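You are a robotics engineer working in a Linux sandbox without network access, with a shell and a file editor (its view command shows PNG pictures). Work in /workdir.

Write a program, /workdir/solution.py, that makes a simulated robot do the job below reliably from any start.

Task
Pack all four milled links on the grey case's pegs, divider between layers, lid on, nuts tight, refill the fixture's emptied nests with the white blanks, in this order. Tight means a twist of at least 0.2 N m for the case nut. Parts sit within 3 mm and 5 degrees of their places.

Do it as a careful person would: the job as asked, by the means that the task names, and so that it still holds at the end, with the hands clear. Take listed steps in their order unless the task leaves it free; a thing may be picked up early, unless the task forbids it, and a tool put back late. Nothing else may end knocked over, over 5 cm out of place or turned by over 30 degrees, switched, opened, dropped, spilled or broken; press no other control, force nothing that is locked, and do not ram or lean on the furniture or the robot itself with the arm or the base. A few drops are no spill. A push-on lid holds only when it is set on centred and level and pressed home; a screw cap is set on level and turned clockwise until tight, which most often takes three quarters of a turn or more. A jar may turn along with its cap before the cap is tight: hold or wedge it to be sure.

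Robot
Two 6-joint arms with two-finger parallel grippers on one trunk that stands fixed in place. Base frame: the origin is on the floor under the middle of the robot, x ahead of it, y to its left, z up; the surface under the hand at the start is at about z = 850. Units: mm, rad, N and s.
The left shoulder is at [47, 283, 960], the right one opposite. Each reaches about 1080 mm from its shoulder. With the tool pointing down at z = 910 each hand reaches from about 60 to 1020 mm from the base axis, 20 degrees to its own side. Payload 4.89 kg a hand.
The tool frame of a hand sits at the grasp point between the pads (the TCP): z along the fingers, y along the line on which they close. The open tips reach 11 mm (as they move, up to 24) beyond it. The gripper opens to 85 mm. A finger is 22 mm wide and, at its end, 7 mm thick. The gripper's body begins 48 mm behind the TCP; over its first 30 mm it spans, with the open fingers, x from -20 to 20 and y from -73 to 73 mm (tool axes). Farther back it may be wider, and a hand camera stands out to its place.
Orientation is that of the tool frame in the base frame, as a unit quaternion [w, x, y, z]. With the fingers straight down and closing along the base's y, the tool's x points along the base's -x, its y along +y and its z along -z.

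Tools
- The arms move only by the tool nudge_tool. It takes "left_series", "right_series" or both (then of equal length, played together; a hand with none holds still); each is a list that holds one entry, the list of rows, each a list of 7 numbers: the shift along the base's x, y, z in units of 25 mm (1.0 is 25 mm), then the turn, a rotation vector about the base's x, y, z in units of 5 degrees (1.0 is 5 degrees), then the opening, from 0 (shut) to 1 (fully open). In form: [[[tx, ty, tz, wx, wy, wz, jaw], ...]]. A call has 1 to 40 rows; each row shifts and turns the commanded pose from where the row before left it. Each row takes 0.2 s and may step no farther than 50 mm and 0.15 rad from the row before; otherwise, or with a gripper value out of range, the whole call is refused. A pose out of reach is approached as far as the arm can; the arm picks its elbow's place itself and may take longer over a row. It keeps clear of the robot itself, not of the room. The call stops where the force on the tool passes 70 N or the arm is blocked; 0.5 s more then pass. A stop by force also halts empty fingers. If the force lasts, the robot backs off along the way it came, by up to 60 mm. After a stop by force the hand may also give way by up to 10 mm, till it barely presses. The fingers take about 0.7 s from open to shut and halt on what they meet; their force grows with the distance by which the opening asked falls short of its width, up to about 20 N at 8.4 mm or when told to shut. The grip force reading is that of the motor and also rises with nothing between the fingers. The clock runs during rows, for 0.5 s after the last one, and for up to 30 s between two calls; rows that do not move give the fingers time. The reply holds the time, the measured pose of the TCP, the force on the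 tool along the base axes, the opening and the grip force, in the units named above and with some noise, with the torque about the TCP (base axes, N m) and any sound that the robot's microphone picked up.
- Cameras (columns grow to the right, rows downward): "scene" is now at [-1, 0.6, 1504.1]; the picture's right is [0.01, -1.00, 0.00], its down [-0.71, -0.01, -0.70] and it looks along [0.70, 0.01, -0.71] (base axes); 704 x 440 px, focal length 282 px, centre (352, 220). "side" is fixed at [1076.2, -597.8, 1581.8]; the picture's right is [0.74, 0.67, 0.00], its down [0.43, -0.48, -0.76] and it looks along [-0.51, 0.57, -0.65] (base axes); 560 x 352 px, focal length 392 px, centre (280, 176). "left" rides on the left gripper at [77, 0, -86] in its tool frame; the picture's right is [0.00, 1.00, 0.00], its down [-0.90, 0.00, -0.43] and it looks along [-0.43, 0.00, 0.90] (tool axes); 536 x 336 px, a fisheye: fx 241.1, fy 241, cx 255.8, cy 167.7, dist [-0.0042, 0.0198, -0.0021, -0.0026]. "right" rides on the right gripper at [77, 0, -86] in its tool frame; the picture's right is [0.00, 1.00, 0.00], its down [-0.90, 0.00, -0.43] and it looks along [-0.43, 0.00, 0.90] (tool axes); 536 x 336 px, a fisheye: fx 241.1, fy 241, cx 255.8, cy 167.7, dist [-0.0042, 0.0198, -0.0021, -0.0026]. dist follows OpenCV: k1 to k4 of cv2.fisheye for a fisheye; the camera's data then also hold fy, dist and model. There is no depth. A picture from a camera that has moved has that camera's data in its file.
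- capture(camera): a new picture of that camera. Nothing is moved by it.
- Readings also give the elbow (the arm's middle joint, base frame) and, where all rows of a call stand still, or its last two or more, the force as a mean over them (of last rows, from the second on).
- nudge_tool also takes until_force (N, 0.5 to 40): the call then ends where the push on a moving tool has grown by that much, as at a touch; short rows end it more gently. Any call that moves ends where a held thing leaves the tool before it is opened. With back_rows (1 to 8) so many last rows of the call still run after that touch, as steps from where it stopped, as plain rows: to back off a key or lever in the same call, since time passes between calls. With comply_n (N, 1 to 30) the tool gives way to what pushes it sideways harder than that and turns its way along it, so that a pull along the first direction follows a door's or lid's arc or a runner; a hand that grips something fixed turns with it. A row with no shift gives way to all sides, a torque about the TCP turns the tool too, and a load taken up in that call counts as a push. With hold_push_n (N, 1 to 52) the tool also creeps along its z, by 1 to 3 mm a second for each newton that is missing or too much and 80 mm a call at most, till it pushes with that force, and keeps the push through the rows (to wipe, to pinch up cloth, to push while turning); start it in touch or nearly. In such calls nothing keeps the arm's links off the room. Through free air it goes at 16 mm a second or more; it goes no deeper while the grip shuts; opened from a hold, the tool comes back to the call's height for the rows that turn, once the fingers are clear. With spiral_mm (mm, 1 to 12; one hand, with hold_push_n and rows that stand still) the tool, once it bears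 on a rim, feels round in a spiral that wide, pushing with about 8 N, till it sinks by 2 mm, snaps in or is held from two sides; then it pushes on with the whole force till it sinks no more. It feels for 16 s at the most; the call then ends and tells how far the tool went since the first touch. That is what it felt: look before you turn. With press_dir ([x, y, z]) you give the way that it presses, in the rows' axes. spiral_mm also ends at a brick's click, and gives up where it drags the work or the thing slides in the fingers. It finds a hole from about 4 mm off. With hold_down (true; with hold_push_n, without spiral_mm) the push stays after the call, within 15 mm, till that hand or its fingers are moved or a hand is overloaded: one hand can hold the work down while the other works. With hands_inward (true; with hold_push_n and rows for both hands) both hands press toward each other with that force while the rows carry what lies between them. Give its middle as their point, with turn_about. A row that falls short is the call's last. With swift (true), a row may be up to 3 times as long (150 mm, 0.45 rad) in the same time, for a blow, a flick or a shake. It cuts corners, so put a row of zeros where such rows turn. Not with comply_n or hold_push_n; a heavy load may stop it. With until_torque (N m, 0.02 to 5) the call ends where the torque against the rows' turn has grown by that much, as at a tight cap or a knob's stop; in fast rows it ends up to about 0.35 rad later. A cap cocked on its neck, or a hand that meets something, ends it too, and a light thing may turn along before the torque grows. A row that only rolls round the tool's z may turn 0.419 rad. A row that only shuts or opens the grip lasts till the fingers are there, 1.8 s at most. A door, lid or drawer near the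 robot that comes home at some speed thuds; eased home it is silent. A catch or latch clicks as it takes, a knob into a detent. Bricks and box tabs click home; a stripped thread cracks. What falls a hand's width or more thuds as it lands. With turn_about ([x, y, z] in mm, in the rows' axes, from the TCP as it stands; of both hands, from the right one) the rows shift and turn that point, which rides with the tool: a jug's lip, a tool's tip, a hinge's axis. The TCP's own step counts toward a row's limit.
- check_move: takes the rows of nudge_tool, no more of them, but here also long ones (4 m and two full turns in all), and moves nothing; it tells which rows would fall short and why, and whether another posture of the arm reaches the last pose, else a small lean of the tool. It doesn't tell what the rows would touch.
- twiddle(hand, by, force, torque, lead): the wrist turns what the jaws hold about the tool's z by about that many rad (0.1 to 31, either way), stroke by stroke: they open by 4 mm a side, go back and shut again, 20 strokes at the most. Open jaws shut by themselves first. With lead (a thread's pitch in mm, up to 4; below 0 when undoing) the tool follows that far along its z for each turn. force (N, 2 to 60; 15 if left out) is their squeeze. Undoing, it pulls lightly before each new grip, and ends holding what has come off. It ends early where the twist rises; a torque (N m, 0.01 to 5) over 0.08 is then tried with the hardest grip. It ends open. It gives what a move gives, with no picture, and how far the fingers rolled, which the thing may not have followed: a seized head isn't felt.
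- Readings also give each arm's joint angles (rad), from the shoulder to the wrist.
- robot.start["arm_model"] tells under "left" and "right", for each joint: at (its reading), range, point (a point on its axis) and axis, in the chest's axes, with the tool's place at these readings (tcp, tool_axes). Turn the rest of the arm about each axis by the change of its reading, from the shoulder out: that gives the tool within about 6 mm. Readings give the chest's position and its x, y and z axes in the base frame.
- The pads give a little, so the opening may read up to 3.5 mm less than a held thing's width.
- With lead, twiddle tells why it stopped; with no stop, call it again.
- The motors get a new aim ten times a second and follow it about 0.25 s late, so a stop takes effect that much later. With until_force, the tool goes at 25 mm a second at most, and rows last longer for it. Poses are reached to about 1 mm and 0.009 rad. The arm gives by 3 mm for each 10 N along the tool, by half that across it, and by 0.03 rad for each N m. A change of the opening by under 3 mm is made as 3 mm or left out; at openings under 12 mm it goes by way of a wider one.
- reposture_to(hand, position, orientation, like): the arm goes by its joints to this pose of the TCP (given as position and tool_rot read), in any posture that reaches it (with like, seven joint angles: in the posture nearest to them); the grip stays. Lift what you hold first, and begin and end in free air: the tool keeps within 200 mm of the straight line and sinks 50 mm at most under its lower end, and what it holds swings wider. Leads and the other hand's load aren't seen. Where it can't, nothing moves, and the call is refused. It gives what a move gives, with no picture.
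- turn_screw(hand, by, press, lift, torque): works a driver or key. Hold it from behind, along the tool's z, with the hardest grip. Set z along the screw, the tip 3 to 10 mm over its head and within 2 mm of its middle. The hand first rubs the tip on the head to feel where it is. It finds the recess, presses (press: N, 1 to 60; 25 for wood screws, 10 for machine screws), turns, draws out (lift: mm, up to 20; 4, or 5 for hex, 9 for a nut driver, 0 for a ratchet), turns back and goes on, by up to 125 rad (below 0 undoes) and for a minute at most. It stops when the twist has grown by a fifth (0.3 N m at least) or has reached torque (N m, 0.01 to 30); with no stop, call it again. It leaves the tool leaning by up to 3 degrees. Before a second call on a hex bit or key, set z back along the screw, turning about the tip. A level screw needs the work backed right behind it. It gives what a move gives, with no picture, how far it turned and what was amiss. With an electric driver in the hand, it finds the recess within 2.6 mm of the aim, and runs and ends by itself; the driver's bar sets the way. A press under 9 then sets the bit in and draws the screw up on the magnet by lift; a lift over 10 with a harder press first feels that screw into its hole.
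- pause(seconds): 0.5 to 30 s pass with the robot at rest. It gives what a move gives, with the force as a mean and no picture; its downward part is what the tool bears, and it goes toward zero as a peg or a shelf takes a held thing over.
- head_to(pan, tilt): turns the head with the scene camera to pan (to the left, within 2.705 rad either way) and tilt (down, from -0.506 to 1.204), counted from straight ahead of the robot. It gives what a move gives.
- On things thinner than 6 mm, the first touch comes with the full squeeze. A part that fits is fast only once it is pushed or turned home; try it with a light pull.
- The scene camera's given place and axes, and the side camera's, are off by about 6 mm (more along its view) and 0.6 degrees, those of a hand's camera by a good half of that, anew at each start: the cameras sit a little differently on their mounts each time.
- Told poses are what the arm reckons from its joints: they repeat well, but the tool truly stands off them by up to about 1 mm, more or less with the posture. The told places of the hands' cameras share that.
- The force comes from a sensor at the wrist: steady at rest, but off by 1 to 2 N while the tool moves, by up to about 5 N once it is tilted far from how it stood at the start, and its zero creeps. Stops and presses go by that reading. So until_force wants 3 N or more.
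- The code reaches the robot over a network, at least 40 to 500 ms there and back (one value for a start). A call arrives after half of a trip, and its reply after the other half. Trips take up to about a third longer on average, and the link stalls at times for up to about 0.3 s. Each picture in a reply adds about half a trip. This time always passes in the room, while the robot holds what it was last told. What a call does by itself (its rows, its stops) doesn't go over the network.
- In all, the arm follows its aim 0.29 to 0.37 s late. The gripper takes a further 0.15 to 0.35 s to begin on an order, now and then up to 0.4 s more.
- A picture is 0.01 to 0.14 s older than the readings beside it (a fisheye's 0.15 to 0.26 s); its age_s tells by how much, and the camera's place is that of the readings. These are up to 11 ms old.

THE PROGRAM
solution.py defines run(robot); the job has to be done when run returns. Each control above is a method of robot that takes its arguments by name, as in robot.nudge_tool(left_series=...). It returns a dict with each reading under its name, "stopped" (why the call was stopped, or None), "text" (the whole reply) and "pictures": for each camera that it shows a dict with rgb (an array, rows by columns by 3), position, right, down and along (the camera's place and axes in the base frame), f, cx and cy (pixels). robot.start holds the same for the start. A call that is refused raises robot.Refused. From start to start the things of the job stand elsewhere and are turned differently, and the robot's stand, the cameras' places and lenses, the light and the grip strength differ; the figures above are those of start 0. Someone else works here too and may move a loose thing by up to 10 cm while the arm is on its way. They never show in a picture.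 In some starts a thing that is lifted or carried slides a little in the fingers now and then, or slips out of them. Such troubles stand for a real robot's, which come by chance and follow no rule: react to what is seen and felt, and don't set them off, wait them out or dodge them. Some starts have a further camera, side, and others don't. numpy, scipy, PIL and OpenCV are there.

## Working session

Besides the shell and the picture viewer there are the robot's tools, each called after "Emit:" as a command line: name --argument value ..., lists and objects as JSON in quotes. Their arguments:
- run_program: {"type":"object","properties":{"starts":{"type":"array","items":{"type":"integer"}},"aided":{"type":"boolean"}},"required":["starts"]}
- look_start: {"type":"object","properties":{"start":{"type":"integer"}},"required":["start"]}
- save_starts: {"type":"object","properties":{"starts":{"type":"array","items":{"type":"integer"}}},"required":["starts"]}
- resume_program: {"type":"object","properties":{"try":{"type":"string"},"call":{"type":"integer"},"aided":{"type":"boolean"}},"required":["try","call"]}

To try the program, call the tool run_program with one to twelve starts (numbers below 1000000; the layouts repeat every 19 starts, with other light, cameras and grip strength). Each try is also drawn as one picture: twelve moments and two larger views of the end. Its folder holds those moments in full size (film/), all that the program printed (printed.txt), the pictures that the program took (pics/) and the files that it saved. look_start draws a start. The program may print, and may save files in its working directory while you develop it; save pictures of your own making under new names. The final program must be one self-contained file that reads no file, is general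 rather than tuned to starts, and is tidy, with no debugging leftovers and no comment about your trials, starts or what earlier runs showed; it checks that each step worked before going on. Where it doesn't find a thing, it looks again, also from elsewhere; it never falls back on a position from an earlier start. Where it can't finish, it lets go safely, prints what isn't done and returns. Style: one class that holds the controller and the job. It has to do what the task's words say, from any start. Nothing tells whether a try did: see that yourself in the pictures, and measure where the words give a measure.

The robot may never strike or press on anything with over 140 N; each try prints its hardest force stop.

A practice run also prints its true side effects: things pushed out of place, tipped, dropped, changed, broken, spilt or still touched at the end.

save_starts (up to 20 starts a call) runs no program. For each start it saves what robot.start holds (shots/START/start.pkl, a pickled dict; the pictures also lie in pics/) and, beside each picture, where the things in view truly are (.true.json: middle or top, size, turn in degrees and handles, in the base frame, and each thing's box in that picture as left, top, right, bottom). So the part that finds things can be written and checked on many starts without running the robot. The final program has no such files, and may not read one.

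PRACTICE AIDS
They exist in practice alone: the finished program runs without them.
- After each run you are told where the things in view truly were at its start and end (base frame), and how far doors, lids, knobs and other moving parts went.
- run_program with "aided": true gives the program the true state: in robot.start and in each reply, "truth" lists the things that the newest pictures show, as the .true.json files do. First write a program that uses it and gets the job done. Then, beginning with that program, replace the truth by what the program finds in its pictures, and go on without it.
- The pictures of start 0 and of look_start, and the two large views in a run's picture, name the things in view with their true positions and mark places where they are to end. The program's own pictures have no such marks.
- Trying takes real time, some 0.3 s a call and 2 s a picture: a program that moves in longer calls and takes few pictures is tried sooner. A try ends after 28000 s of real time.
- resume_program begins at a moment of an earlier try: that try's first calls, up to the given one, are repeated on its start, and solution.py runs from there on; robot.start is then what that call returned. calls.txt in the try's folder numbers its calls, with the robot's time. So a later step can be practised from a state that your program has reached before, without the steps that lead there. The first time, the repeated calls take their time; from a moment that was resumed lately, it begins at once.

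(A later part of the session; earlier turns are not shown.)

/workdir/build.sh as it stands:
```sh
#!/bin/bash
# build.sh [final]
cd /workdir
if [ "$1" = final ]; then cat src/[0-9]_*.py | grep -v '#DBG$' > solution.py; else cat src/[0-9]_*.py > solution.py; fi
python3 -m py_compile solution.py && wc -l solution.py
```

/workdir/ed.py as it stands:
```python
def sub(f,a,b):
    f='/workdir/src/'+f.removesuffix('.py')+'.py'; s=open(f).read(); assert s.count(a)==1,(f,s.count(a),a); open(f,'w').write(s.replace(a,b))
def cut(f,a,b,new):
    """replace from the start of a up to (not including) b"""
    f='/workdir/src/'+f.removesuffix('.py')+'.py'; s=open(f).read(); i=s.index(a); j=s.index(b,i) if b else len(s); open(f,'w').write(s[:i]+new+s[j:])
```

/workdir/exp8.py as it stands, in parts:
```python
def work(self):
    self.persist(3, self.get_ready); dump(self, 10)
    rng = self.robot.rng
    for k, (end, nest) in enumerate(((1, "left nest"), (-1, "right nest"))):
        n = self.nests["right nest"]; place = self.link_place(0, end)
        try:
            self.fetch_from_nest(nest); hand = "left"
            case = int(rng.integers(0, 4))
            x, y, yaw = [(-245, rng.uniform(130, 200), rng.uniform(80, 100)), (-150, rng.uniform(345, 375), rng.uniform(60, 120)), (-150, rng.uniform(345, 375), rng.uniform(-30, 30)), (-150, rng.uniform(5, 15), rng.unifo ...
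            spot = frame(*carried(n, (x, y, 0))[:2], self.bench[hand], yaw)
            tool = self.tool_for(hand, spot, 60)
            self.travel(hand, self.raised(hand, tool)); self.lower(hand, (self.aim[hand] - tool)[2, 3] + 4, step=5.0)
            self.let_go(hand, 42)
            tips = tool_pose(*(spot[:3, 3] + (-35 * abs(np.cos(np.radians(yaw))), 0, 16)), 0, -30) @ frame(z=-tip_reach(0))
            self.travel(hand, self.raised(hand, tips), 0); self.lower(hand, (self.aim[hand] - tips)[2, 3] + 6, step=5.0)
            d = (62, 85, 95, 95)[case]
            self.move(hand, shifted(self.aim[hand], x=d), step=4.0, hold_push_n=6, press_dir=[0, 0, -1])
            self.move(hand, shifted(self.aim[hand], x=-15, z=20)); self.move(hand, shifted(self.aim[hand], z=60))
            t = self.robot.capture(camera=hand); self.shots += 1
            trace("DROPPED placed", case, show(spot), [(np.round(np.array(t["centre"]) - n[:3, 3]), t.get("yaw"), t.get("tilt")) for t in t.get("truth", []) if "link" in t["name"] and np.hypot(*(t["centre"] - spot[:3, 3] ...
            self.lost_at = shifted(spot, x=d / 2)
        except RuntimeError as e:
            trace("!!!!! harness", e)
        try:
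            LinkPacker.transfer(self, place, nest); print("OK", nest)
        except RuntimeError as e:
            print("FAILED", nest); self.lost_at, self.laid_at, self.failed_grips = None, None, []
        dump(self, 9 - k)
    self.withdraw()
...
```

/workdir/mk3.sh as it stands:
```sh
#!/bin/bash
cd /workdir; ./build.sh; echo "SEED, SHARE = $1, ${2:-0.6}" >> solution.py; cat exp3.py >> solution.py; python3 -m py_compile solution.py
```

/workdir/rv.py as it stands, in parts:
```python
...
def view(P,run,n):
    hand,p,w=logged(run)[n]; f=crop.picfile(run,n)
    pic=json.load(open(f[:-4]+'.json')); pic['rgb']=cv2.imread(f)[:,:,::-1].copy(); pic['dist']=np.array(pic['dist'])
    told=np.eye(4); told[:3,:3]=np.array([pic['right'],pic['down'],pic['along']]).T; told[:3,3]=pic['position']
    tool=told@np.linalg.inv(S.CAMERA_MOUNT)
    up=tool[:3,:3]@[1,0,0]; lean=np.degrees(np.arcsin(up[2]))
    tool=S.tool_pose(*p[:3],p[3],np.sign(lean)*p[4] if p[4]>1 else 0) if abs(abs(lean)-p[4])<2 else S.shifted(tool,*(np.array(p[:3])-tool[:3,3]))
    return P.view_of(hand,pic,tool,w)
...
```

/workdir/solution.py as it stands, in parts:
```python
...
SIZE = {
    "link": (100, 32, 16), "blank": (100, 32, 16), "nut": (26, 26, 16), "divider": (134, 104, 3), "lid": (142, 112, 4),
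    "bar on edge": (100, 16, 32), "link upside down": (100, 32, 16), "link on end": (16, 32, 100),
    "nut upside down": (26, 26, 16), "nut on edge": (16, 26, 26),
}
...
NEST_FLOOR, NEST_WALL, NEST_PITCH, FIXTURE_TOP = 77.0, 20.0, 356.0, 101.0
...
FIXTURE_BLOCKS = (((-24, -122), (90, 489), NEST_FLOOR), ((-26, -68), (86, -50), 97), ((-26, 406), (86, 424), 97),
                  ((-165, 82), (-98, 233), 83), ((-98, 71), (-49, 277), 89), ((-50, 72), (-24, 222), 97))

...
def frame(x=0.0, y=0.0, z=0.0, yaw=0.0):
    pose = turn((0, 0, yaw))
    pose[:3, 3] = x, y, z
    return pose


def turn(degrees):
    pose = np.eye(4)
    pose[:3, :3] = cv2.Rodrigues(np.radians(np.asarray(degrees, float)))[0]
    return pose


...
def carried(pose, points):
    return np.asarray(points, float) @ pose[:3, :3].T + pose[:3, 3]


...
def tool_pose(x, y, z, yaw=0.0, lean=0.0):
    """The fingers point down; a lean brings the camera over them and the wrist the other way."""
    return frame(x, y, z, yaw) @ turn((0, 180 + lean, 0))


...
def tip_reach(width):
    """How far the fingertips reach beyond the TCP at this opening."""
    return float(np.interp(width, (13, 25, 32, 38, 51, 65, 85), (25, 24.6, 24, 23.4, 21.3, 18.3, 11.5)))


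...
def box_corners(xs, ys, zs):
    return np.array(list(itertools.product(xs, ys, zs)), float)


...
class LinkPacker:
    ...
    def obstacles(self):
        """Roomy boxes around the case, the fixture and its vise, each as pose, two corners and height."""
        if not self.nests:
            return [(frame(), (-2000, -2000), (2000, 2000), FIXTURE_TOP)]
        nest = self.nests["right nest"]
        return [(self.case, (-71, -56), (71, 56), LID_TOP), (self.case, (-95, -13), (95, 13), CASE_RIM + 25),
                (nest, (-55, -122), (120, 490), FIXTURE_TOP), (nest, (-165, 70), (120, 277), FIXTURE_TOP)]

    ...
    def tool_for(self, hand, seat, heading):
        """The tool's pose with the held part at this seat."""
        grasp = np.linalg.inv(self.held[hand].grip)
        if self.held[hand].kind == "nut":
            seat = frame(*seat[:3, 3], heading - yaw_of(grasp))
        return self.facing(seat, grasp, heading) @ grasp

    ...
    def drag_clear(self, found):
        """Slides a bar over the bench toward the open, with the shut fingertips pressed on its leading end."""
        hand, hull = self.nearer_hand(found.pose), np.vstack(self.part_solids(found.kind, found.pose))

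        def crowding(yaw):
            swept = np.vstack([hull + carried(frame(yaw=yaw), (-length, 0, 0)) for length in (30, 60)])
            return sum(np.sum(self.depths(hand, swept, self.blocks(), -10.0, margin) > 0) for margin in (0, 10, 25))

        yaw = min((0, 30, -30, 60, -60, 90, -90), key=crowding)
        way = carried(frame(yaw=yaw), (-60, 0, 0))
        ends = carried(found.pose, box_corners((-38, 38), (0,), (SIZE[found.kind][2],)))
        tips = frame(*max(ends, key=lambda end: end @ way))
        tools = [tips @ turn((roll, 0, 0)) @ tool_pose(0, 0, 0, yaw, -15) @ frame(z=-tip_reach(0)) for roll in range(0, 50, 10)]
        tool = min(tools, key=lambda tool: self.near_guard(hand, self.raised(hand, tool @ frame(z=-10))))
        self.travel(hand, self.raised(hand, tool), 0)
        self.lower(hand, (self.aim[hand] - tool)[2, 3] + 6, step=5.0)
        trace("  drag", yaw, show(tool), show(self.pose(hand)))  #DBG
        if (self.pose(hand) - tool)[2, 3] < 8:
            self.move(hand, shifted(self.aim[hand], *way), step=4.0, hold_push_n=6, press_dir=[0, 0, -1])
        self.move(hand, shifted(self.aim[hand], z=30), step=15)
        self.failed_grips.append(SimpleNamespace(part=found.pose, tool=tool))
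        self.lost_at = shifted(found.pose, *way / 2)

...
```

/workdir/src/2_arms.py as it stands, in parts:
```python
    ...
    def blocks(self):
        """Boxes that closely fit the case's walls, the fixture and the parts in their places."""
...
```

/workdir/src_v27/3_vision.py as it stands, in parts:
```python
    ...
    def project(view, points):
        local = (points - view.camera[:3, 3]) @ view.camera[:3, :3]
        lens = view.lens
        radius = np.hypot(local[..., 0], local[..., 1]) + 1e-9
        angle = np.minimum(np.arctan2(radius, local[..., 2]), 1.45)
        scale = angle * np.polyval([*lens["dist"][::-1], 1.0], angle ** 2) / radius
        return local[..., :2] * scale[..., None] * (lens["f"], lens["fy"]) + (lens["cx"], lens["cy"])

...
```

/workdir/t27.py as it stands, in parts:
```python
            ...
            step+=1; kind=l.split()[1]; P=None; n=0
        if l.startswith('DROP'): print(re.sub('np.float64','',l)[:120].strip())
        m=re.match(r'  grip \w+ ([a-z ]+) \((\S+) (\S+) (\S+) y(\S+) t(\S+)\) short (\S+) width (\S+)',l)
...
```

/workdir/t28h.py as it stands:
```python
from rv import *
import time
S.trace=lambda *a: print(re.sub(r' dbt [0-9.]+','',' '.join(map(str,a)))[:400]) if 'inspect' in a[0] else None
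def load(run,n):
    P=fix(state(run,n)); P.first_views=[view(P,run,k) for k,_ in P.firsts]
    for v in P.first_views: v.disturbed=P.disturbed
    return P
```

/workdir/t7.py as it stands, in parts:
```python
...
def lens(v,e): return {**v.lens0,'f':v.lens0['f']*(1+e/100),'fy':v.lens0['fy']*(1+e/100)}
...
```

```bash
cd /workdir && python3 - <<'E'
s=open('exp8.py').read()
s=s.replace('tool = self.tool_for(hand, spot, 60)','tool = self.tool_for(hand, spot, -70 if y > 300 else 60)')
s=s.replace('(-150, rng.uniform(345, 375), rng.uniform(-30, 30))','(-160, rng.uniform(335, 365), rng.uniform(-65, -40))')
s=s.replace('case = int(rng.integers(0, 4))','case = int(rng.choice([1, 2, 2, 3]))')
s=s.replace('tips = tool_pose(*(spot[:3, 3] + (-35 * abs(np.cos(np.radians(yaw))), 0, 16)), 0, -30) @ frame(z=-tip_reach(0))','tips = frame(*carried(spot, (-25 * (case > 1), 0, 16))) @ turn((20 * (y > 300), 0, 0)) @ tool_pose(0, 0, 0, 0, -30) @ frame(z=-tip_reach(0))')
s=s.replace('d = (62, 85, 95, 95)[case]','d = (62, 90, 105, 105)[case]')
open('exp8.py','w').write(s)
E
./mk3.sh 6 0 && cat exp8.py >> solution.py && python3 -m py_compile solution.py
```

```text
1516 solution.py
```

Emit:
run_program --starts '[13,6,15,17,7]' --aided true

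```text
start 13: the program ran to its end; ended at 549 s after 247 calls; force stops 0; side effects: none; picture: runs/031_start13/film.png
truly, at the start (base frame, mm): milled link middle [806.0, -49.0, 935.0], turned 0.0 degrees; milled link middle [806.0, 307.0, 935.0], turned 0.0 degrees; milled link middle [638.0, -500.0, 862.0], turned -2.0 degrees; milled link middle [706.0, -500.0, 862.0], turned 3.0 degrees; case divider middle [501.0, -24.0, 860.0], turned 84.0 degrees; case lid middle [479.0, -355.0, 861.0], turned 126.0 degrees; case nut middle [493.0, -190.0, 858.0], turned -23.0 degrees; case nut middle [517.0, -140.0, 858.0], turned -18.0 degrees; white blank middle [492.0, 98.0, 858.0], turned 106.0 degrees; white blank middle [493.0, 221.0, 858.0], turned 99.0 degrees; aluminium blank middle [638.0, -330.0, 862.0], turned 2.0 degrees; link case middle [655.0, -175.0, 879.0], turned 0.0 degrees; aluminium blank middle [706.0, -327.0, 862.0], turned -3.0 degrees; four-nest fixture middle [816.0, 135.0, 922.0], turned 0.0 degrees; tray for blanks middle [745.0, -330.0, 861.0], turned 0.0 degrees; aluminium blank middle [774.0, -330.0, 862.0], turned 1.0 degrees
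truly, at the end (base frame, mm): milled link middle [626.0, -175.0, 862.0], turned 180.0 degrees; milled link middle [684.0, -175.0, 862.0], turned 180.0 degrees; milled link middle [638.0, -500.0, 862.0], turned -2.0 degrees; milled link middle [706.0, -500.0, 862.0], turned 3.0 degrees; case divider middle [501.0, -24.0, 860.0], turned 84.0 degrees; case lid middle [479.0, -355.0, 861.0], turned 126.0 degrees; case nut middle [493.0, -190.0, 858.0], turned -23.0 degrees; case nut middle [517.0, -140.0, 858.0], turned -18.0 degrees; white blank middle [492.0, 98.0, 858.0], turned 106.0 degrees; white blank middle [493.0, 221.0, 858.0], turned 99.0 degrees; aluminium blank middle [638.0, -330.0, 862.0], turned 2.0 degrees; aluminium blank middle [706.0, -327.0, 862.0], turned -3.0 degrees
truly, parts that move: sliding jaw slides from -1 (shut) to 12 (open) mm: 0.1 at the start, 0.1 to 0.1 on the way, 0.1 at the end; spindle guard turns from 0 (shut) to 100 (open) degrees: 0 at the start, 0 to 0 on the way, 0 at the end; near left ball plunger slides from 0 (shut) to 2 (open) mm: -0 at the start, -0 to -0 on the way, -0 at the end
Setback: the link slipped out of the fingers.
OK left nest
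Setback: the link slipped out of the fingers.
OK right nest

start 6: the program ran to its end; ended at 517 s after 228 calls; force stops 0; side effects: none; picture: runs/031_start6/film.png
truly, at the start (base frame, mm): milled link middle [906.0, 151.0, 935.0], turned 0.0 degrees; milled link middle [906.0, 507.0, 935.0], turned 0.0 degrees; milled link middle [738.0, -300.0, 862.0], turned -2.0 degrees; milled link middle [806.0, -300.0, 862.0], turned 3.0 degrees; case divider middle [622.0, 182.0, 860.0], turned 90.0 degrees; case lid middle [613.0, -175.0, 861.0], turned 91.0 degrees; case nut middle [586.0, -34.0, 858.0], turned -4.0 degrees; case nut middle [608.0, 27.0, 858.0], turned -46.0 degrees; white blank middle [606.0, 302.0, 858.0], turned 106.0 degrees; white blank middle [598.0, 378.0, 858.0], turned 92.0 degrees; spindle guard middle [806.0, 698.0, 1343.0], turned to 0.0 degrees (shut 0.0, open 100.0); aluminium blank middle [738.0, -130.0, 862.0], turned 2.0 degrees; four-nest fixture middle [916.0, 335.0, 922.0], turned 0.0 degrees; link case middle [755.0, 25.0, 879.0], turned 0.0 degrees; aluminium blank middle [965.0, 507.0, 935.0], turned 0.0 degrees
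truly, at the end (base frame, mm): milled link middle [726.0, 25.0, 862.0], turned -180.0 degrees; milled link middle [784.0, 25.0, 862.0], turned 0.0 degrees; milled link middle [738.0, -300.0, 862.0], turned -2.0 degrees; milled link middle [806.0, -300.0, 862.0], turned 3.0 degrees; case divider middle [621.0, 116.0, 860.0], turned 129.0 degrees; case lid middle [613.0, -175.0, 861.0], turned 91.0 degrees; case nut middle [586.0, -34.0, 858.0], turned -4.0 degrees; case nut middle [608.0, 27.0, 858.0], turned -46.0 degrees; white blank middle [363.0, -12.0, 858.0], turned 84.0 degrees; white blank middle [598.0, 378.0, 858.0], turned 92.0 degrees
truly, parts that move: spindle guard turns from 0 (shut) to 100 (open) degrees: 0 at the start, 0 to 0 on the way, 0 at the end; vise screw turns from 0 (shut) to 1080 (open) degrees: 0 at the start, 0 to 0 on the way, 0 at the end; sliding jaw slides from -1 (shut) to 12 (open) mm: 0.1 at the start, 0.1 to 0.4 on the way, 0.4 at the end; far left ball plunger slides from 0 (shut) to 2 (open) mm: -0 at the start, -0 to -0 on the way, -0 at the end; near left ball plunger slides from 0 (shut) to 2 (open) mm: -0 at the start, -0 to -0 on the way, -0 at the end
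Setback: the link lay too close to other things to be gripped.
Setback: the link slipped out of the fingers.
OK left nest
Setback: the link lay too close to other things to be gripped.
OK right nest

start 15: the program ran to its end; ended at 546 s after 227 calls; force stops 0; side effects: none; picture: runs/031_start15/film.png
truly, at the start (base frame, mm): milled link middle [856.0, -49.0, 935.0], turned 0.0 degrees; milled link middle [856.0, 307.0, 935.0], turned 0.0 degrees; milled link middle [688.0, -500.0, 862.0], turned -2.0 degrees; milled link middle [756.0, -500.0, 862.0], turned 3.0 degrees; case divider middle [553.0, -12.0, 860.0], turned 92.0 degrees; case lid middle [437.0, -263.0, 861.0], turned 94.0 degrees; case nut middle [550.0, -198.0, 858.0], turned -6.0 degrees; case nut middle [512.0, -130.0, 858.0], turned -3.0 degrees; white blank middle [560.0, 101.0, 858.0], turned 82.0 degrees; white blank middle [554.0, 214.0, 858.0], turned 161.0 degrees
truly, at the end (base frame, mm): milled link middle [676.0, -175.0, 862.0], turned 0.0 degrees; milled link middle [734.0, -175.0, 862.0], turned 0.0 degrees; milled link middle [688.0, -500.0, 862.0], turned -2.0 degrees; milled link middle [756.0, -500.0, 862.0], turned 3.0 degrees; case divider middle [555.0, -16.0, 860.0], turned 93.0 degrees; case lid middle [437.0, -263.0, 861.0], turned 94.0 degrees; case nut middle [550.0, -198.0, 858.0], turned -6.0 degrees; case nut middle [512.0, -130.0, 858.0], turned -3.0 degrees; white blank middle [557.0, 81.0, 858.0], turned 111.0 degrees; white blank middle [549.0, 215.0, 858.0], turned 155.0 degrees; aluminium blank middle [688.0, -330.0, 862.0], turned 2.0 degrees
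truly, parts that move: sliding jaw slides from -1 (shut) to 12 (open) mm: 0.1 at the start, 0.1 to 0.2 on the way, 0.2 at the end; spindle guard turns from 0 (shut) to 100 (open) degrees: 0 at the start, 0 to 0 on the way, 0 at the end; far left ball plunger slides from 0 (shut) to 2 (open) mm: -0 at the start, -0 to -0 on the way, -0 at the end; near left ball plunger slides from 0 (shut) to 2 (open) mm: -0 at the start, -0 to -0 on the way, -0 at the end; near right ball plunger slides from 0 (shut) to 2 (open) mm: 0.1 at the start, 0.1 to 0.1 on the way, 0.1 at the end
Setback: the link lay too close to other things to be gripped.
OK left nest
Setback: the fingers did not get hold of the link.
Setback: the link lay too close to other things to be gripped.
Setback: the fingers did not get hold of the link.
Setback: the link slipped out of the fingers.
OK right nest

start 17: the program ran to its end; ended at 519 s after 216 calls; force stops 0; side effects: none; picture: runs/031_start17/film.png
truly, at the start (base frame, mm): milled link middle [856.0, 1.0, 935.0], turned 0.0 degrees; milled link middle [856.0, 357.0, 935.0], turned 0.0 degrees; milled link middle [688.0, -450.0, 862.0], turned -2.0 degrees; milled link middle [756.0, -450.0, 862.0], turned 3.0 degrees; case divider middle [564.0, 39.0, 860.0], turned 103.0 degrees; case lid middle [533.0, -311.0, 861.0], turned 100.0 degrees; case nut middle [486.0, -127.0, 858.0], turned 11.0 degrees; case nut middle [518.0, -76.0, 858.0], turned 36.0 degrees; white blank middle [513.0, 153.0, 858.0], turned -97.0 degrees; white blank middle [572.0, 247.0, 858.0], turned 85.0 degrees; aluminium blank middle [688.0, -280.0, 862.0], turned 2.0 degrees; four-nest fixture middle [866.0, 185.0, 922.0], turned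 0.0 degrees; link case middle [705.0, -125.0, 879.0], turned 0.0 degrees
truly, at the end (base frame, mm): milled link middle [753.0, 10.0, 858.0], turned -97.0 degrees; milled link middle [734.0, -125.0, 862.0], turned 0.0 degrees; milled link middle [688.0, -450.0, 862.0], turned -2.0 degrees; milled link middle [756.0, -450.0, 862.0], turned 3.0 degrees; case divider middle [564.0, 39.0, 860.0], turned 103.0 degrees; case lid middle [533.0, -311.0, 861.0], turned 100.0 degrees; case nut middle [486.0, -127.0, 858.0], turned 11.0 degrees; case nut middle [518.0, -76.0, 858.0], turned 36.0 degrees; white blank middle [513.0, 153.0, 858.0], turned -97.0 degrees; white blank middle [572.0, 247.0, 858.0], turned 85.0 degrees; aluminium blank middle [688.0, -280.0, 862.0], turned 2.0 degrees
truly, parts that move: sliding jaw slides from -1 (shut) to 12 (open) mm: 0.1 at the start, 0.1 to 0.1 on the way, 0.1 at the end; spindle guard turns from 0 (shut) to 100 (open) degrees: 0 at the start, 0 to 0 on the way, 0 at the end; far left ball plunger slides from 0 (shut) to 2 (open) mm: -0 at the start, -0 to -0 on the way, -0 at the end; near right ball plunger slides from 0 (shut) to 2 (open) mm: 0.1 at the start, 0.1 to 0.1 on the way, 0.1 at the end; near left ball plunger slides from 0 (shut) to 2 (open) mm: -0 at the start, -0 to -0 on the way, -0 at the end
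Setback: the link lay too close to other things to be gripped.
OK left nest
Setback: the fingers did not get hold of the link.
Setback: the link lay too close to other things to be gripped.
Setback: the link lay too close to other things to be gripped.
Setback: the link lay too close to other things to be gripped.
Setback: the link lay too close to other things to be gripped.
Setback: the fingers did not get hold of the link.
Setback: the link lay too close to other things to be gripped.
FAILED right nest

start 7: the program ran to its end; ended at 831 s after 322 calls; force stops 0; side effects: none; picture: runs/031_start7/film.png
truly, at the start (base frame, mm): milled link middle [806.0, 1.0, 935.0], turned 0.0 degrees; milled link middle [806.0, 357.0, 935.0], turned 0.0 degrees; milled link middle [638.0, -450.0, 862.0], turned -2.0 degrees; milled link middle [706.0, -450.0, 862.0], turned 3.0 degrees; case divider middle [512.0, 28.0, 860.0], turned 96.0 degrees; case lid middle [412.0, -255.0, 861.0], turned 97.0 degrees; case nut middle [415.0, -85.0, 858.0], turned 4.0 degrees; case nut middle [462.0, -114.0, 858.0], turned 22.0 degrees; white blank middle [469.0, 153.0, 858.0], turned 107.0 degrees; white blank middle [512.0, 255.0, 858.0], turned 116.0 degrees; aluminium blank middle [638.0, -280.0, 862.0], turned 2.0 degrees; link case middle [655.0, -125.0, 879.0], turned 0.0 degrees; aluminium blank middle [706.0, -277.0, 862.0], turned -3.0 degrees; tray for blanks middle [745.0, -280.0, 861.0], turned 0.0 degrees; aluminium blank middle [774.0, -280.0, 862.0], turned 1.0 degrees
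truly, at the end (base frame, mm): milled link middle [697.0, 17.0, 858.0], turned -110.0 degrees; milled link middle [772.0, 442.0, 858.0], turned 2.0 degrees; milled link middle [638.0, -450.0, 862.0], turned -2.0 degrees; milled link middle [706.0, -450.0, 862.0], turned 3.0 degrees; case divider middle [512.0, 28.0, 860.0], turned 96.0 degrees; case lid middle [412.0, -255.0, 861.0], turned 97.0 degrees; case nut middle [415.0, -85.0, 858.0], turned 4.0 degrees; case nut middle [462.0, -114.0, 858.0], turned 22.0 degrees; white blank middle [469.0, 153.0, 858.0], turned 107.0 degrees; white blank middle [512.0, 255.0, 858.0], turned 116.0 degrees; aluminium blank middle [638.0, -280.0, 862.0], turned 2.0 degrees
truly, parts that move: vise screw turns from 0 (shut) to 1080 (open) degrees: 0 at the start, 0 to 0 on the way, 0 at the end; sliding jaw slides from -1 (shut) to 12 (open) mm: 0.1 at the start, 0.1 to 0.1 on the way, 0.1 at the end; far left ball plunger slides from 0 (shut) to 2 (open) mm: -0 at the start, -0 to -0 on the way, -0 at the end; spindle guard turns from 0 (shut) to 100 (open) degrees: 0 at the start, 0 to 0 on the way, 0 at the end
Setback: the link lay too close to other things to be gripped.
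Setback: the fingers did not get hold of the link.
Setback: the link lay too close to other things to be gripped.
Setback: the fingers did not get hold of the link.
Setback: the link lay too close to other things to be gripped.
Setback: the fingers did not get hold of the link.
Setback: the fingers did not get hold of the bar on edge.
FAILED left nest
Setback: the fingers did not get hold of the link.
Setback: the fingers did not get hold of the link.
Setback: the link lay too close to other things to be gripped.
Setback: the fingers did not get hold of the link.
Setback: the link lay too close to other things to be gripped.
Setback: the fingers did not get hold of the link.
Setback: the link lay too close to other things to be gripped.
FAILED right nest
```

```bash
cd /workdir && for s in 6 15 17 7; do echo "######## $s"; sed -n '/calibrate left/,$p' runs/031_start$s/log.txt | grep -E "DROP|SETBACK|seize|  drag|  grip|harness|blocked|laid" | sed -E 's/ hol [0-9.]+ seen [0-9.]+//g; s/ dbt [0-9.]+//g; s/np.float64//g; s/array//g' | cut -c1-170; done
```

```text
######## 6
  grip left link (906.2 488.8 955.4 y-90.12 t25.55) short 0.4 width 31.6 25.0 [-0.1, -0.8, 0.8]
DROPPED placed 1 (757.2 514.1 850.2 y63.05 t0.00) [(([-69., 362., -69.]), -24.0, 0)]
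  seize <link (836.8 514.4 850.1 y65.39 t0.64) sup 0.98> ('left', (-20.1), ('(819.2 476.6 878.6 y-114.61 t25.26)', 5, 41.0))
  drag 0 (814.4 480.0 890.4 y-0.00 t15.00) (815.3 480.1 891.6 y0.11 t15.06)
!!!!! SETBACK the link lay too close to other things to be gripped call 84 (806.8 514.4 850.1 y65.39 t0.64)
  seize <link (793.3 511.0 849.5 y59.57 t2.73) sup 0.98> ('left', (28.4), ('(792.1 511.3 875.5 y-120.43 t2.73)', 10, 0.0))
  grip left link (792.1 511.3 875.5 y-120.43 t2.73) short 0.4 width 31.9 25.1 [-0.7, -0.2, 0.6]
  laid link 416.3720765058506 0 -0.2
  grip left link (416.8 8.2 879.0 y90.10 t25.45) short 0.4 width 31.6 25.1 [-0.1, 0.0, 0.4]
!!!!! SETBACK the link slipped out of the fingers call 112 (508.9 13.3 888.5 y89.93 t0.54)
  seize <link (454.8 6.9 849.9 y-89.36 t0.46) sup 0.99> ('left', (29.1), ('(454.9 7.1 875.9 y-89.36 t0.46)', 10, 0.0))
  grip left link (454.9 7.1 875.9 y-89.36 t0.46) short 0.7 width 31.6 24.9 [0.1, -0.5, 0.1]
  laid link 416.3720765058506 0 -0.3
  grip left link (416.1 8.6 877.9 y89.87 t25.46) short 0.2 width 31.6 24.5 [0.0, 0.3, 0.0]
  grip left link (906.3 153.4 955.3 y89.88 t32.04) short 1.4 width 31.6 25.1 [-0.4, 1.1, -0.1]
DROPPED placed 2 (747.2 504.1 850.2 y-43.85 t0.00) [(([-79., 357., -69.]), -149.0, 0)]
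  seize <link (826.9 509.6 850.0 y-59.29 t0.52) sup 1.00> ('left', (-33.9), ('(821.0 519.2 878.4 y-59.29 t25.18)', 5, 57.0))
  drag 0 (800.9 542.3 890.0 y-0.00 t15.00) (801.1 541.5 891.6 y0.10 t15.06)
!!!!! SETBACK the link lay too close to other things to be gripped call 181 (796.9 509.6 850.0 y-59.29 t0.52)
  seize <link (786.6 509.1 850.1 y-61.15 t0.59) sup 0.99> ('left', (26.9), ('(778.1 525.0 877.7 y118.85 t38.40)', 10, 0.0))
  grip left link (778.1 525.0 877.7 y118.85 t38.40) short 0.2 width 31.6 25.2 [0.2, 0.6, 1.5]
  laid link 416.3720765058506 0 37.5
  laid link 416.3720765058506 120 18.8
  laid link 416.3720765058506 -120 18.3
  grip right link (417.1 -119.9 878.2 y-89.95 t25.49) short 0.9 width 31.6 24.8 [0.4, -0.8, 0.4]
######## 15
  grip left link (855.2 288.7 955.3 y-90.00 t25.44) short 0.7 width 31.6 22.9 [0.4, 0.4, 0.3]
DROPPED placed 2 (696.3 287.4 850.0 y-48.51 t0.00) [(([-78., 339., -69.]), 29.0, 0)]
  seize <link (777.9 290.0 848.9 y-61.54 t1.36) sup 1.00> ('left', (-37.7), ('(765.2 312.0 876.4 y-61.54 t37.60)', 10, 62.9))
  drag -30 (753.8 322.3 889.0 y-30.38 t13.16) (754.2 321.5 891.3 y-30.31 t13.20)
!!!!! SETBACK the link lay too close to other things to be gripped call 81 (751.9 305.0 848.9 y-61.54 t1.36)
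  seize <link (733.2 314.9 849.7 y-64.43 t1.53) sup 0.98> ('left', (27.0), ('(726.0 331.5 877.3 y115.57 t38.56)', 10, 0.0))
  grip left link (726.0 331.5 877.3 y115.57 t38.56) short 0.6 width 32.1 22.8 [-0.1, 0.7, 0.7]
  laid link 365.608058567709 0 7.2
  grip right link (366.4 7.5 879.1 y-90.13 t25.46) short 0.5 width 31.6 22.5 [1.0, -1.2, 3.0]
  grip left link (855.9 -47.2 954.9 y89.95 t31.97) short 0.4 width 31.6 22.9 [2.3, 1.1, 0.6]
DROPPED placed 3 (705.6 -34.5 850.0 y14.70 t0.00) [(([-99.,   7., -69.]), -87.0, 0), (([-122., -126.,  -65.]), 0.0, 0), (([-151., -126.,  -48.]), 0.0, 0)]
  seize <link (756.2 -42.4 849.6 y3.34 t1.17) sup 1.00> ('left', 29.9, ('(756.1 -41.8 875.6 y3.34 t1.17)', 10, 0.0))
  grip left link (756.1 -41.8 875.6 y3.34 t1.17) short 18.0 width 42.0 0.1 [-0.4, -1.7, -0.2]
!!!!! SETBACK the fingers did not get hold of the link call 151 (756.2 -42.4 849.6 y3.34 t1.17)
  seize <link (756.1 -42.0 850.0 y3.29 t0.75) sup 1.00> ('left', (22.8), ('(721.2 -43.6 876.2 y3.29 t0.75)', 10, 0.0))
  drag 0 (711.7 -43.9 890.3 y-0.00 t15.00) (712.0 -43.0 891.7 y-0.11 t15.17)
!!!!! SETBACK the link lay too close to other things to be gripped call 160 (726.1 -42.0 850.0 y3.29 t0.75)
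  seize <link (748.6 -42.7 849.7 y2.40 t1.03) sup 0.99> ('left', (17.5), ('(730.7 -43.0 875.7 y2.40 t1.03)', 10, 0.0))
  grip left link (730.7 -43.0 875.7 y2.40 t1.03) short 12.8 width 41.6 0.2 [0.8, 0.3, 0.6]
!!!!! SETBACK the fingers did not get hold of the link call 170 (748.6 -42.7 849.7 y2.40 t1.03)
  seize <link (695.2 -22.0 849.9 y-0.62 t0.50) sup 1.00> ('left', (23.4), ('(660.1 -21.5 875.8 y-0.62 t0.50)', 10, 0.0))
  grip left link (660.1 -21.5 875.8 y-0.62 t0.50) short 0.8 width 31.6 23.0 [-0.7, 0.5, 0.7]
!!!!! SETBACK the link slipped out of the fingers call 188 (365.3 -0.1 864.5 y89.67 t0.11)
  seize <link (366.2 0.7 849.6 y84.12 t0.92) sup 0.99> ('left', (29.0), ('(365.7 0.7 875.6 y84.12 t0.92)', 10, 0.0))
  grip left link (365.7 0.7 875.6 y84.12 t0.92) short 1.1 width 31.6 23.1 [0.0, 0.7, -0.2]
  laid link 365.608058567709 0 -0.6
  grip right link (365.6 -6.7 877.8 y-90.05 t25.49) short 0.3 width 31.6 23.3 [1.1, -1.4, 2.9]
######## 17
  grip left link (856.7 339.2 954.8 y-90.02 t25.43) short 0.9 width 31.7 39.1 [0.7, -0.8, 0.1]
DROPPED placed 2 (696.7 347.6 850.0 y-61.63 t0.00) [(([-70., 344., -68.]), 10.0, 0)]
  seize <link (786.8 345.7 848.5 y-79.50 t2.02) sup 0.97> ('left', (-62.2), ('(787.1 338.7 876.8 y-79.50 t25.57)', 10, 90.9))
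  drag -30 (773.8 381.9 888.8 y-30.38 t13.16) (772.9 382.1 891.4 y-30.54 t13.36)
!!!!! SETBACK the link lay too close to other things to be gripped call 87 (760.9 360.7 848.5 y-79.50 t2.02)
  seize <link (734.4 374.2 849.8 y-78.53 t0.87) sup 0.99> ('left', (25.2), ('(727.0 408.5 875.6 y101.47 t0.87)', 10, 0.0))
  grip left link (727.0 408.5 875.6 y101.47 t0.87) short 1.1 width 31.7 38.7 [-0.5, 0.3, 0.7]
  laid link 366.39077029091084 0 -0.1
  grip right link (367.2 -8.3 877.4 y-90.05 t25.48) short 0.8 width 31.7 38.3 [0.1, 0.5, 0.8]
  grip left link (856.3 1.8 954.9 y89.92 t25.43) short 0.8 width 31.7 38.5 [1.0, 1.2, 0.7]
DROPPED placed 3 (706.4 11.1 850.0 y-8.60 t0.00) [(([-91.,   9., -68.]), -97.0, 0), (([-122., -126.,  -64.]), 0.0, 0), (([-151., -126.,  -47.]), 0.0, 0)]
  seize <link (766.4 10.7 849.2 y-7.48 t1.59) sup 0.96> ('left', 29.9, ('(765.9 10.2 875.2 y-7.48 t1.59)', 10, 0.0))
  grip left link (765.9 10.2 875.2 y-7.48 t1.59) short 13.0 width 41.2 0.0 [0.5, -3.3, -0.4]
!!!!! SETBACK the fingers did not get hold of the link call 155 (766.4 10.7 849.2 y-7.48 t1.59)
  seize <link (765.5 10.3 849.7 y-7.51 t0.52) sup 0.95> ('left', (22.8), ('(730.5 14.9 875.4 y-7.51 t0.52)', 10, 0.0))
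  drag 0 (721.2 15.3 889.5 y-0.00 t15.00) (720.7 15.9 891.4 y0.02 t15.06)
!!!!! SETBACK the link lay too close to other things to be gripped call 164 (735.5 10.3 849.7 y-7.51 t0.52)
  seize <link (760.2 10.3 850.7 y-7.38 t0.94) sup 0.98> ('left', (16.6), ('(725.7 15.2 876.9 y-7.38 t0.94)', 10, 0.0))
  drag 0 (716.1 15.4 891.1 y-0.00 t15.00) (716.6 16.1 891.4 y0.13 t14.95)
!!!!! SETBACK the link lay too close to other things to be gripped call 173 (730.2 10.3 850.7 y-7.38 t0.94)
  seize <link (755.8 10.9 849.7 y-6.94 t0.44) sup 0.98> ('left', (11.0), ('(773.5 8.8 875.8 y-6.94 t0.44)', 10, 1.0))
  drag 0 (711.5 15.5 889.6 y-0.00 t15.00) (711.5 15.5 891.7 y-0.23 t14.93)
!!!!! SETBACK the link lay too close to other things to be gripped call 182 (725.8 10.9 849.7 y-6.94 t0.44)
  seize <link (751.3 10.9 849.3 y-7.02 t0.62) sup 0.98> ('left', (12.6), ('(723.1 14.3 877.4 y-7.02 t24.90)', 10, 3.0))
  drag 0 (707.0 15.6 889.0 y-0.00 t15.00) (707.0 15.2 891.6 y0.14 t14.59)
!!!!! SETBACK the link lay too close to other things to be gripped call 191 (721.3 10.9 849.3 y-7.02 t0.62)
  seize <link (752.1 10.6 850.1 y-6.74 t0.67) sup 0.99> ('left', (5.4), ('(752.0 10.9 876.1 y-6.74 t0.67)', 5, 0.0))
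  grip left link (752.0 10.9 876.1 y-6.74 t0.67) short 14.7 width 37.0 0.0 [0.1, -2.1, 0.3]
!!!!! SETBACK the fingers did not get hold of the link call 205 (752.1 10.6 850.1 y-6.74 t0.67)
  seize <link (752.3 10.7 849.9 y-6.81 t0.66) sup 0.98> ('left', (-0.8), ('(724.4 14.3 878.3 y-6.81 t25.46)', 5, 4.9))
  drag 0 (708.1 15.4 890.0 y-0.00 t15.00) (708.3 15.8 891.4 y-0.00 t15.06)
!!!!! SETBACK the link lay too close to other things to be gripped call 214 (722.3 10.7 849.9 y-6.81 t0.66)
######## 7
  grip left link (806.4 338.1 955.7 y-90.15 t25.45) short 1.0 width 31.7 31.7 [-0.2, -0.9, 1.0]
DROPPED placed 1 (657.7 367.6 850.1 y106.37 t0.00) [(([-74., 372., -70.]), 31.0, 0)]
  seize <link (732.3 372.1 850.3 y-58.95 t1.23) sup 0.98> ('left', (-49.0), ('(728.5 379.4 878.0 y-58.95 t37.93)', 10, 75.8))
  drag 0 (706.5 404.8 890.4 y-0.00 t15.00) (706.0 404.3 892.0 y0.21 t14.71)
!!!!! SETBACK the link lay too close to other things to be gripped call 82 (702.3 372.1 850.3 y-58.95 t1.23)
  seize <link (701.8 380.9 849.9 y-46.29 t1.64) sup 1.00> ('left', (25.8), ('(683.0 401.7 877.4 y133.71 t38.40)', 10, 0.0))
  grip left link (683.0 401.7 877.4 y133.71 t38.40) short 0.6 width 0.0 20.2 [-1.0, 0.7, 1.7]
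!!!!! SETBACK the fingers did not get hold of the link call 93 (701.8 380.9 849.9 y-46.29 t1.64)
  seize <link (771.4 441.9 851.1 y-88.37 t2.60) sup 0.77> ('left', (-64.4), ('(773.1 398.3 880.7 y-88.37 t35.56)', 10, 88.7))
  drag 0 (764.1 465.0 884.0 y-0.00 t42.27) (764.5 464.4 941.4 y0.18 t41.92)
!!!!! SETBACK the link lay too close to other things to be gripped call 105 (741.4 441.9 851.1 y-88.37 t2.60)
  seize <link (771.3 441.3 851.7 y-88.35 t1.90) sup 0.77> ('left', (-64.8), ('(772.9 397.3 880.7 y-88.35 t36.29)', 10, 88.6))
  grip left link (772.9 397.3 880.7 y-88.35 t36.29) short 85.4 width 41.5 0.1 [0.6, -0.3, 1.4]
!!!!! SETBACK the fingers did not get hold of the link call 115 (771.3 441.3 851.7 y-88.35 t1.90)
  seize <link (770.4 441.0 852.6 y-88.61 t3.22) sup 0.75> ('left', (-78.5), ('(772.3 397.6 882.4 y-88.61 t35.30)', 10, 87.5))
  drag 0 (763.4 464.2 885.3 y-0.00 t42.27) (763.4 464.5 941.1 y-0.08 t41.75)
!!!!! SETBACK the link lay too close to other things to be gripped call 122 (740.4 441.0 852.6 y-88.61 t3.22)
  seize <link (771.3 441.9 850.9 y-88.04 t1.59) sup 0.76> ('left', (-77.0), ('(772.6 414.7 879.2 y-88.04 t36.63)', 10, 93.4))
  grip left link (772.6 414.7 879.2 y-88.04 t36.63) short 92.0 width 41.5 0.1 [1.2, -0.4, 0.5]
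!!!!! SETBACK the fingers did not get hold of the link call 136 (771.3 441.9 850.9 y-88.04 t1.59)
  seize <bar on edge (831.0 439.1 920.7 y2.73 t42.69) sup 0.88> ('left', (-0.3), ('(861.8 409.0 955.5 y2.73 t42.69)', 10, 24.5))
  grip left bar on edge (861.8 409.0 955.5 y2.73 t42.69) short 25.1 width 25.9 0.1 [-0.1, 1.3, 1.7]
!!!!! SETBACK the fingers did not get hold of the bar on edge call 229 (831.0 439.1 920.7 y2.73 t42.69)
  grip left link (806.2 0.9 955.8 y89.84 t25.45) short 0.6 width 31.7 31.8 [-0.6, 1.1, 1.0]
DROPPED placed 3 (656.3 16.0 850.1 y10.32 t0.00) [(([-107.,   16.,  -70.]), -110.0, 0), (([-151., -126.,  -49.]), 0.0, 0)]
  seize <link (698.8 17.2 850.4 y-20.51 t1.63) sup 1.00> ('left', 24.0, ('(715.5 10.2 876.4 y-20.51 t1.63)', 5, 0.0))
  grip left link (715.5 10.2 876.4 y-20.51 t1.63) short 11.5 width 37.2 0.1 [0.0, -1.1, 0.5]
!!!!! SETBACK the fingers did not get hold of the link call 257 (698.8 17.2 850.4 y-20.51 t1.63)
  seize <link (698.8 17.1 849.9 y-20.53 t0.10) sup 1.00> ('left', (9.8), ('(691.3 20.0 875.9 y-20.53 t0.10)', 10, 13.7))
  grip left link (691.3 20.0 875.9 y-20.53 t0.10) short 38.7 width 41.5 0.0 [-1.6, 0.1, 1.6]
!!!!! SETBACK the fingers did not get hold of the link call 268 (698.8 17.1 849.9 y-20.53 t0.10)
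  seize <link (699.0 17.1 850.3 y-20.55 t0.32) sup 0.98> ('left', (6.9), ('(666.2 29.3 876.3 y-20.55 t0.32)', 5, 8.1))
  drag 0 (657.0 30.4 890.5 y-0.00 t15.00) (657.4 30.6 891.8 y0.10 t15.17)
!!!!! SETBACK the link lay too close to other things to be gripped call 278 (669.0 17.1 850.3 y-20.55 t0.32)
  seize <link (697.9 17.0 850.2 y-20.48 t0.24) sup 1.00> ('left', (2.2), ('(665.0 29.3 876.1 y-20.48 t0.24)', 5, 8.6))
  grip left link (665.0 29.3 876.1 y-20.48 t0.24) short 23.8 width 36.5 0.0 [0.1, -2.0, 0.7]
!!!!! SETBACK the fingers did not get hold of the link call 289 (697.9 17.0 850.2 y-20.48 t0.24)
  seize <link (697.8 17.0 850.1 y-20.45 t0.03) sup 0.99> ('left', (-3.2), ('(696.8 17.4 878.5 y-20.45 t25.53)', 10, 18.0))
  drag 0 (655.7 30.3 890.2 y-0.00 t15.00) (656.4 30.2 891.9 y-0.02 t15.29)
!!!!! SETBACK the link lay too close to other things to be gripped call 299 (667.8 17.0 850.1 y-20.45 t0.03)
  seize <link (697.7 17.0 850.3 y-20.47 t0.04) sup 1.00> ('left', (-4.4), ('(696.7 17.5 878.7 y-20.47 t25.51)', 10, 17.8))
  grip left link (696.7 17.5 878.7 y-20.47 t25.51) short 24.4 width 42.0 0.0 [0.7, -0.8, -0.6]
!!!!! SETBACK the fingers did not get hold of the link call 310 (697.7 17.0 850.3 y-20.47 t0.04)
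  seize <link (697.8 17.2 850.0 y-20.43 t0.03) sup 0.99> ('left', (-14.7), ('(714.6 10.9 876.0 y-20.43 t0.03)', 10, 13.6))
  drag 0 (655.7 30.5 890.1 y-0.00 t15.00) (655.9 31.0 891.9 y0.11 t14.93)
!!!!! SETBACK the link lay too close to other things to be gripped call 320 (667.8 17.2 850.0 y-20.43 t0.03)
```

```bash
cd /workdir && grep -E "picture|seize|DROPPED" runs/031_start17/log.txt | sed -n '/DROPPED placed 3/,$p' | head -8 | cut -c1-120; cat > t33.py <<'E'
from t28h import *
import cv2,sys
ims=[]
for a in sys.argv[1:]:
    run,k=a.split(':'); P=load(run,1); v=view(P,run,int(k)); im=cv2.resize(v.lens['rgb'][...,::-1].copy(),None,fx=1.8,fy=1.8,interpolation=cv2.INTER_CUBIC)
    im=(255*(im/255.)**0.6).astype(np.uint8)
    for pose,lo,hi,top in P.blocks():
        pts=np.vstack([np.linspace(a,b,20) for a,b in zip([(lo[0],lo[1]),(hi[0],lo[1]),(hi[0],hi[1]),(lo[0],hi[1])],[(hi[0],lo[1]),(hi[0],hi[1]),(lo[0],hi[1]),(lo[0],lo[1])])])
        w=S.carried(pose,np.c_[pts,np.zeros(len(pts))]); w[:,2]=850+top
        cv2.polylines(im,[np.round((P.project(v,w)+.5)*1.8).astype(np.int32)],True,(0,255,0),1)
    ims.append(im)
cv2.imwrite('v/a.png',np.vstack([np.hstack(ims[i:i+2]) for i in range(0,len(ims),2)]))
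E
```

```text
DROPPED placed 3 (706.4 11.1 850.0 y-8.60 t0.00) [(array([-91.,   9., -68.]), -97.0, 0), (array([-122., -126.,  -64.]), 
   picture 35 left (724.3 -29.5 1026.4 y0.11 t9.87) 85.1 t 328.5
   picture 36 left (773.6 51.3 1017.9 y0.11 t9.87) 85.1 t 330.6
  seize <link (766.4 10.7 849.2 y-7.48 t1.59) sup 0.96 hol 0.94 seen 1.00 dbt 0.29> ('left', 29.9, ('(765.9 10.2 875.2 y
   picture 37 left (731.4 -28.1 1028.1 y-0.21 t9.87) 85.1 t 350.9
   picture 38 left (676.5 93.9 998.9 y89.96 t25.50) 85.1 t 354.8
  seize <link (765.5 10.3 849.7 y-7.51 t0.52) sup 0.95 hol 0.85 seen 1.00 dbt 0.28> ('left', np.float64(22.8), ('(730.5 
   picture 39 left (750.3 -29.7 950.0 y-0.01 t10.21) 85.1 t 377.9
```

```bash
cd /workdir && python3 t33.py 031_start17:35 031_start17:36 031_start17:38 031_start17:39
```

```text
(no output)
```

View /workdir/v/a.png

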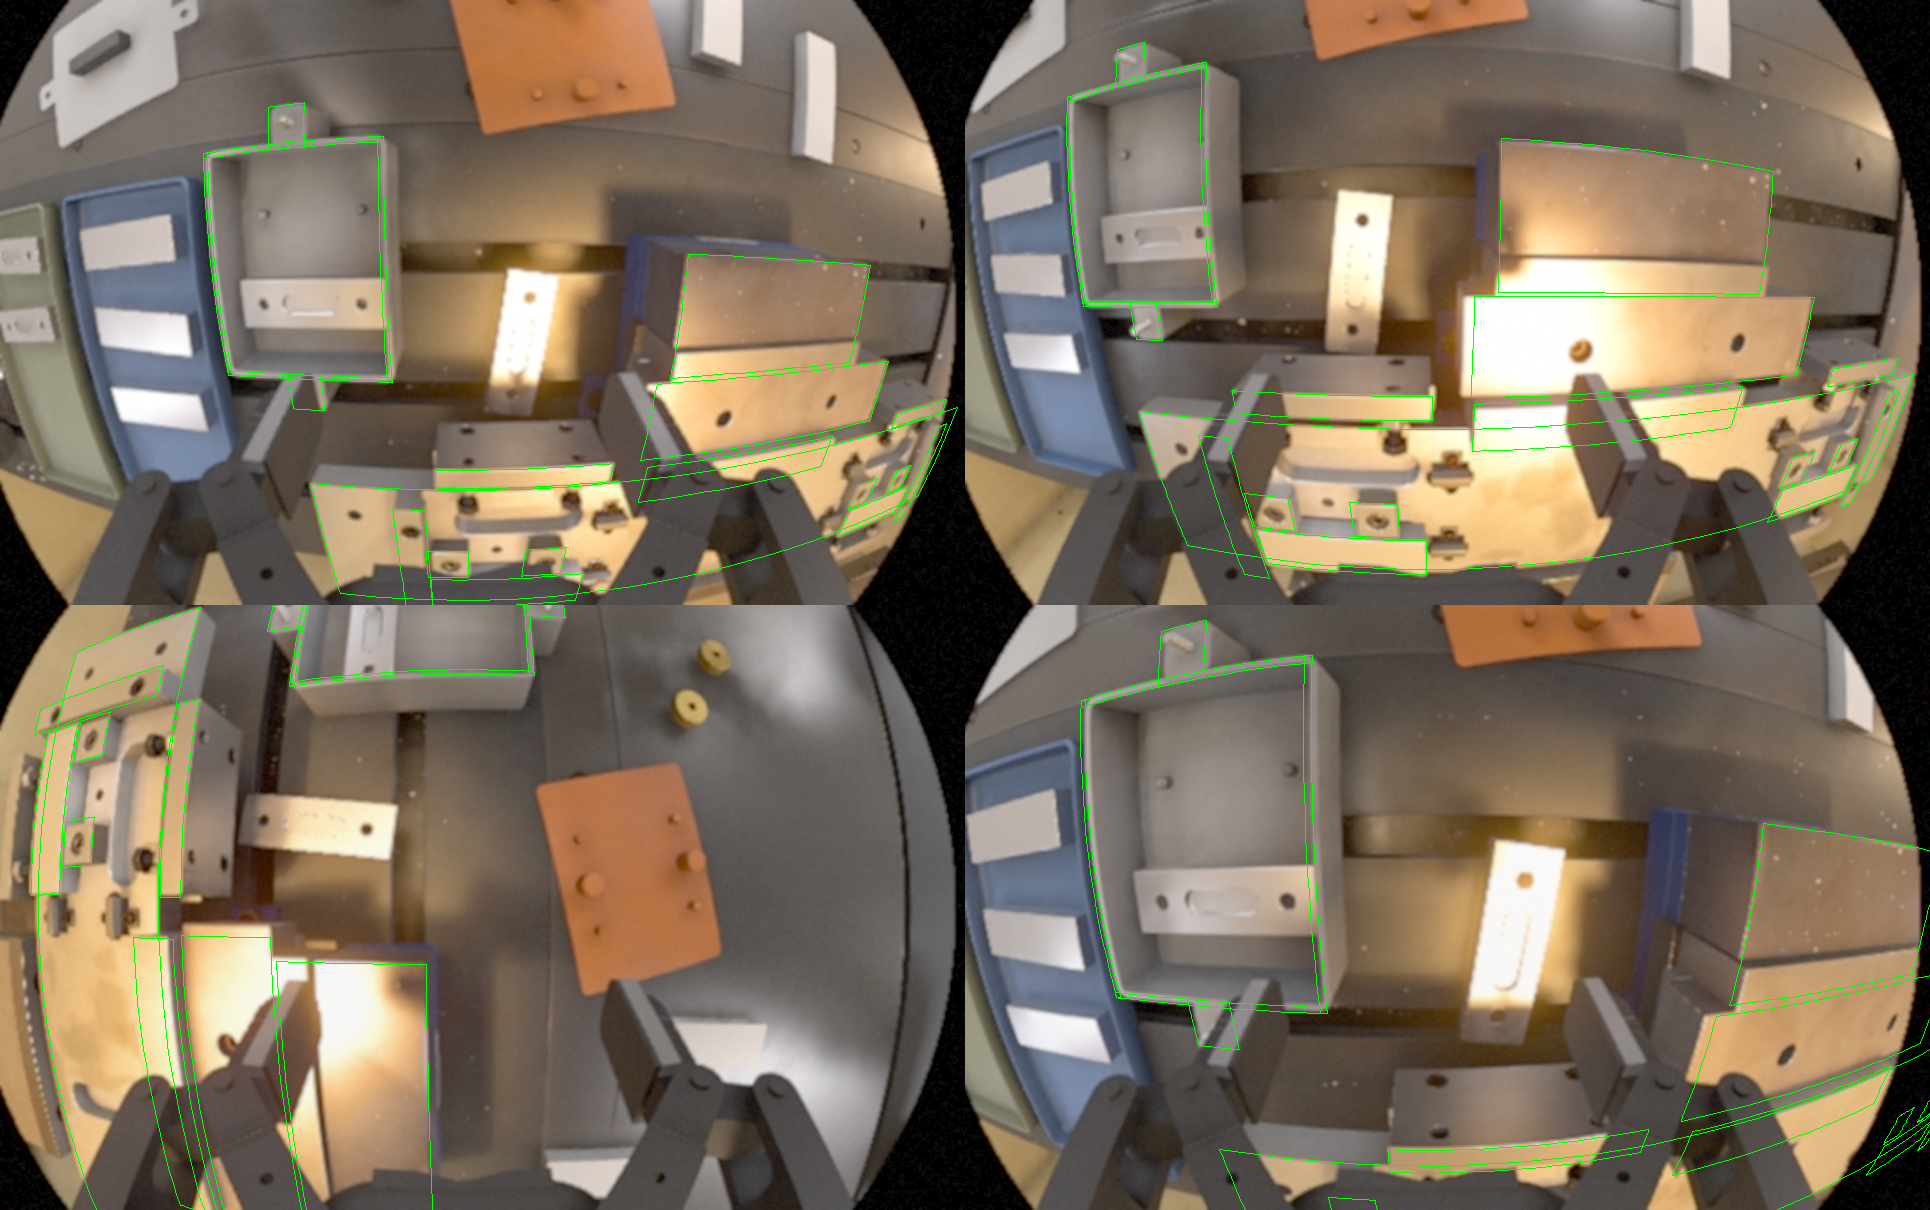

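```bash
cd /workdir && cat > e1.py <<'E'
from ed import *
sub('1_head','((-165, 82), (-98, 233), 83), ((-98, 71), (-49, 277), 89)','((-165, 78), (-98, 233), 83), ((-98, 64), (-49, 277), 89)')
sub('2_arms','(nest, (-165, 70), (120, 277), FIXTURE_TOP)','(nest, (-165, 64), (120, 277), FIXTURE_TOP)')
sub('6_rescue','box_corners((-38, 38), (0,), (SIZE[found.kind][2],))','box_corners((-22, 22), (0,), (SIZE[found.kind][2],))')
sub('6_rescue','pressed on its leading end."""','pressed on its leading half."""')
E
python3 e1.py && sed -i 's/rng.choice(\[1, 2, 2, 3\])/rng.choice([0, 1, 2, 3, 3, 3])/' exp8.py && ./mk3.sh 6 0 && cat exp8.py >> solution.py && python3 -m py_compile solution.py
```

```text
1516 solution.py
```

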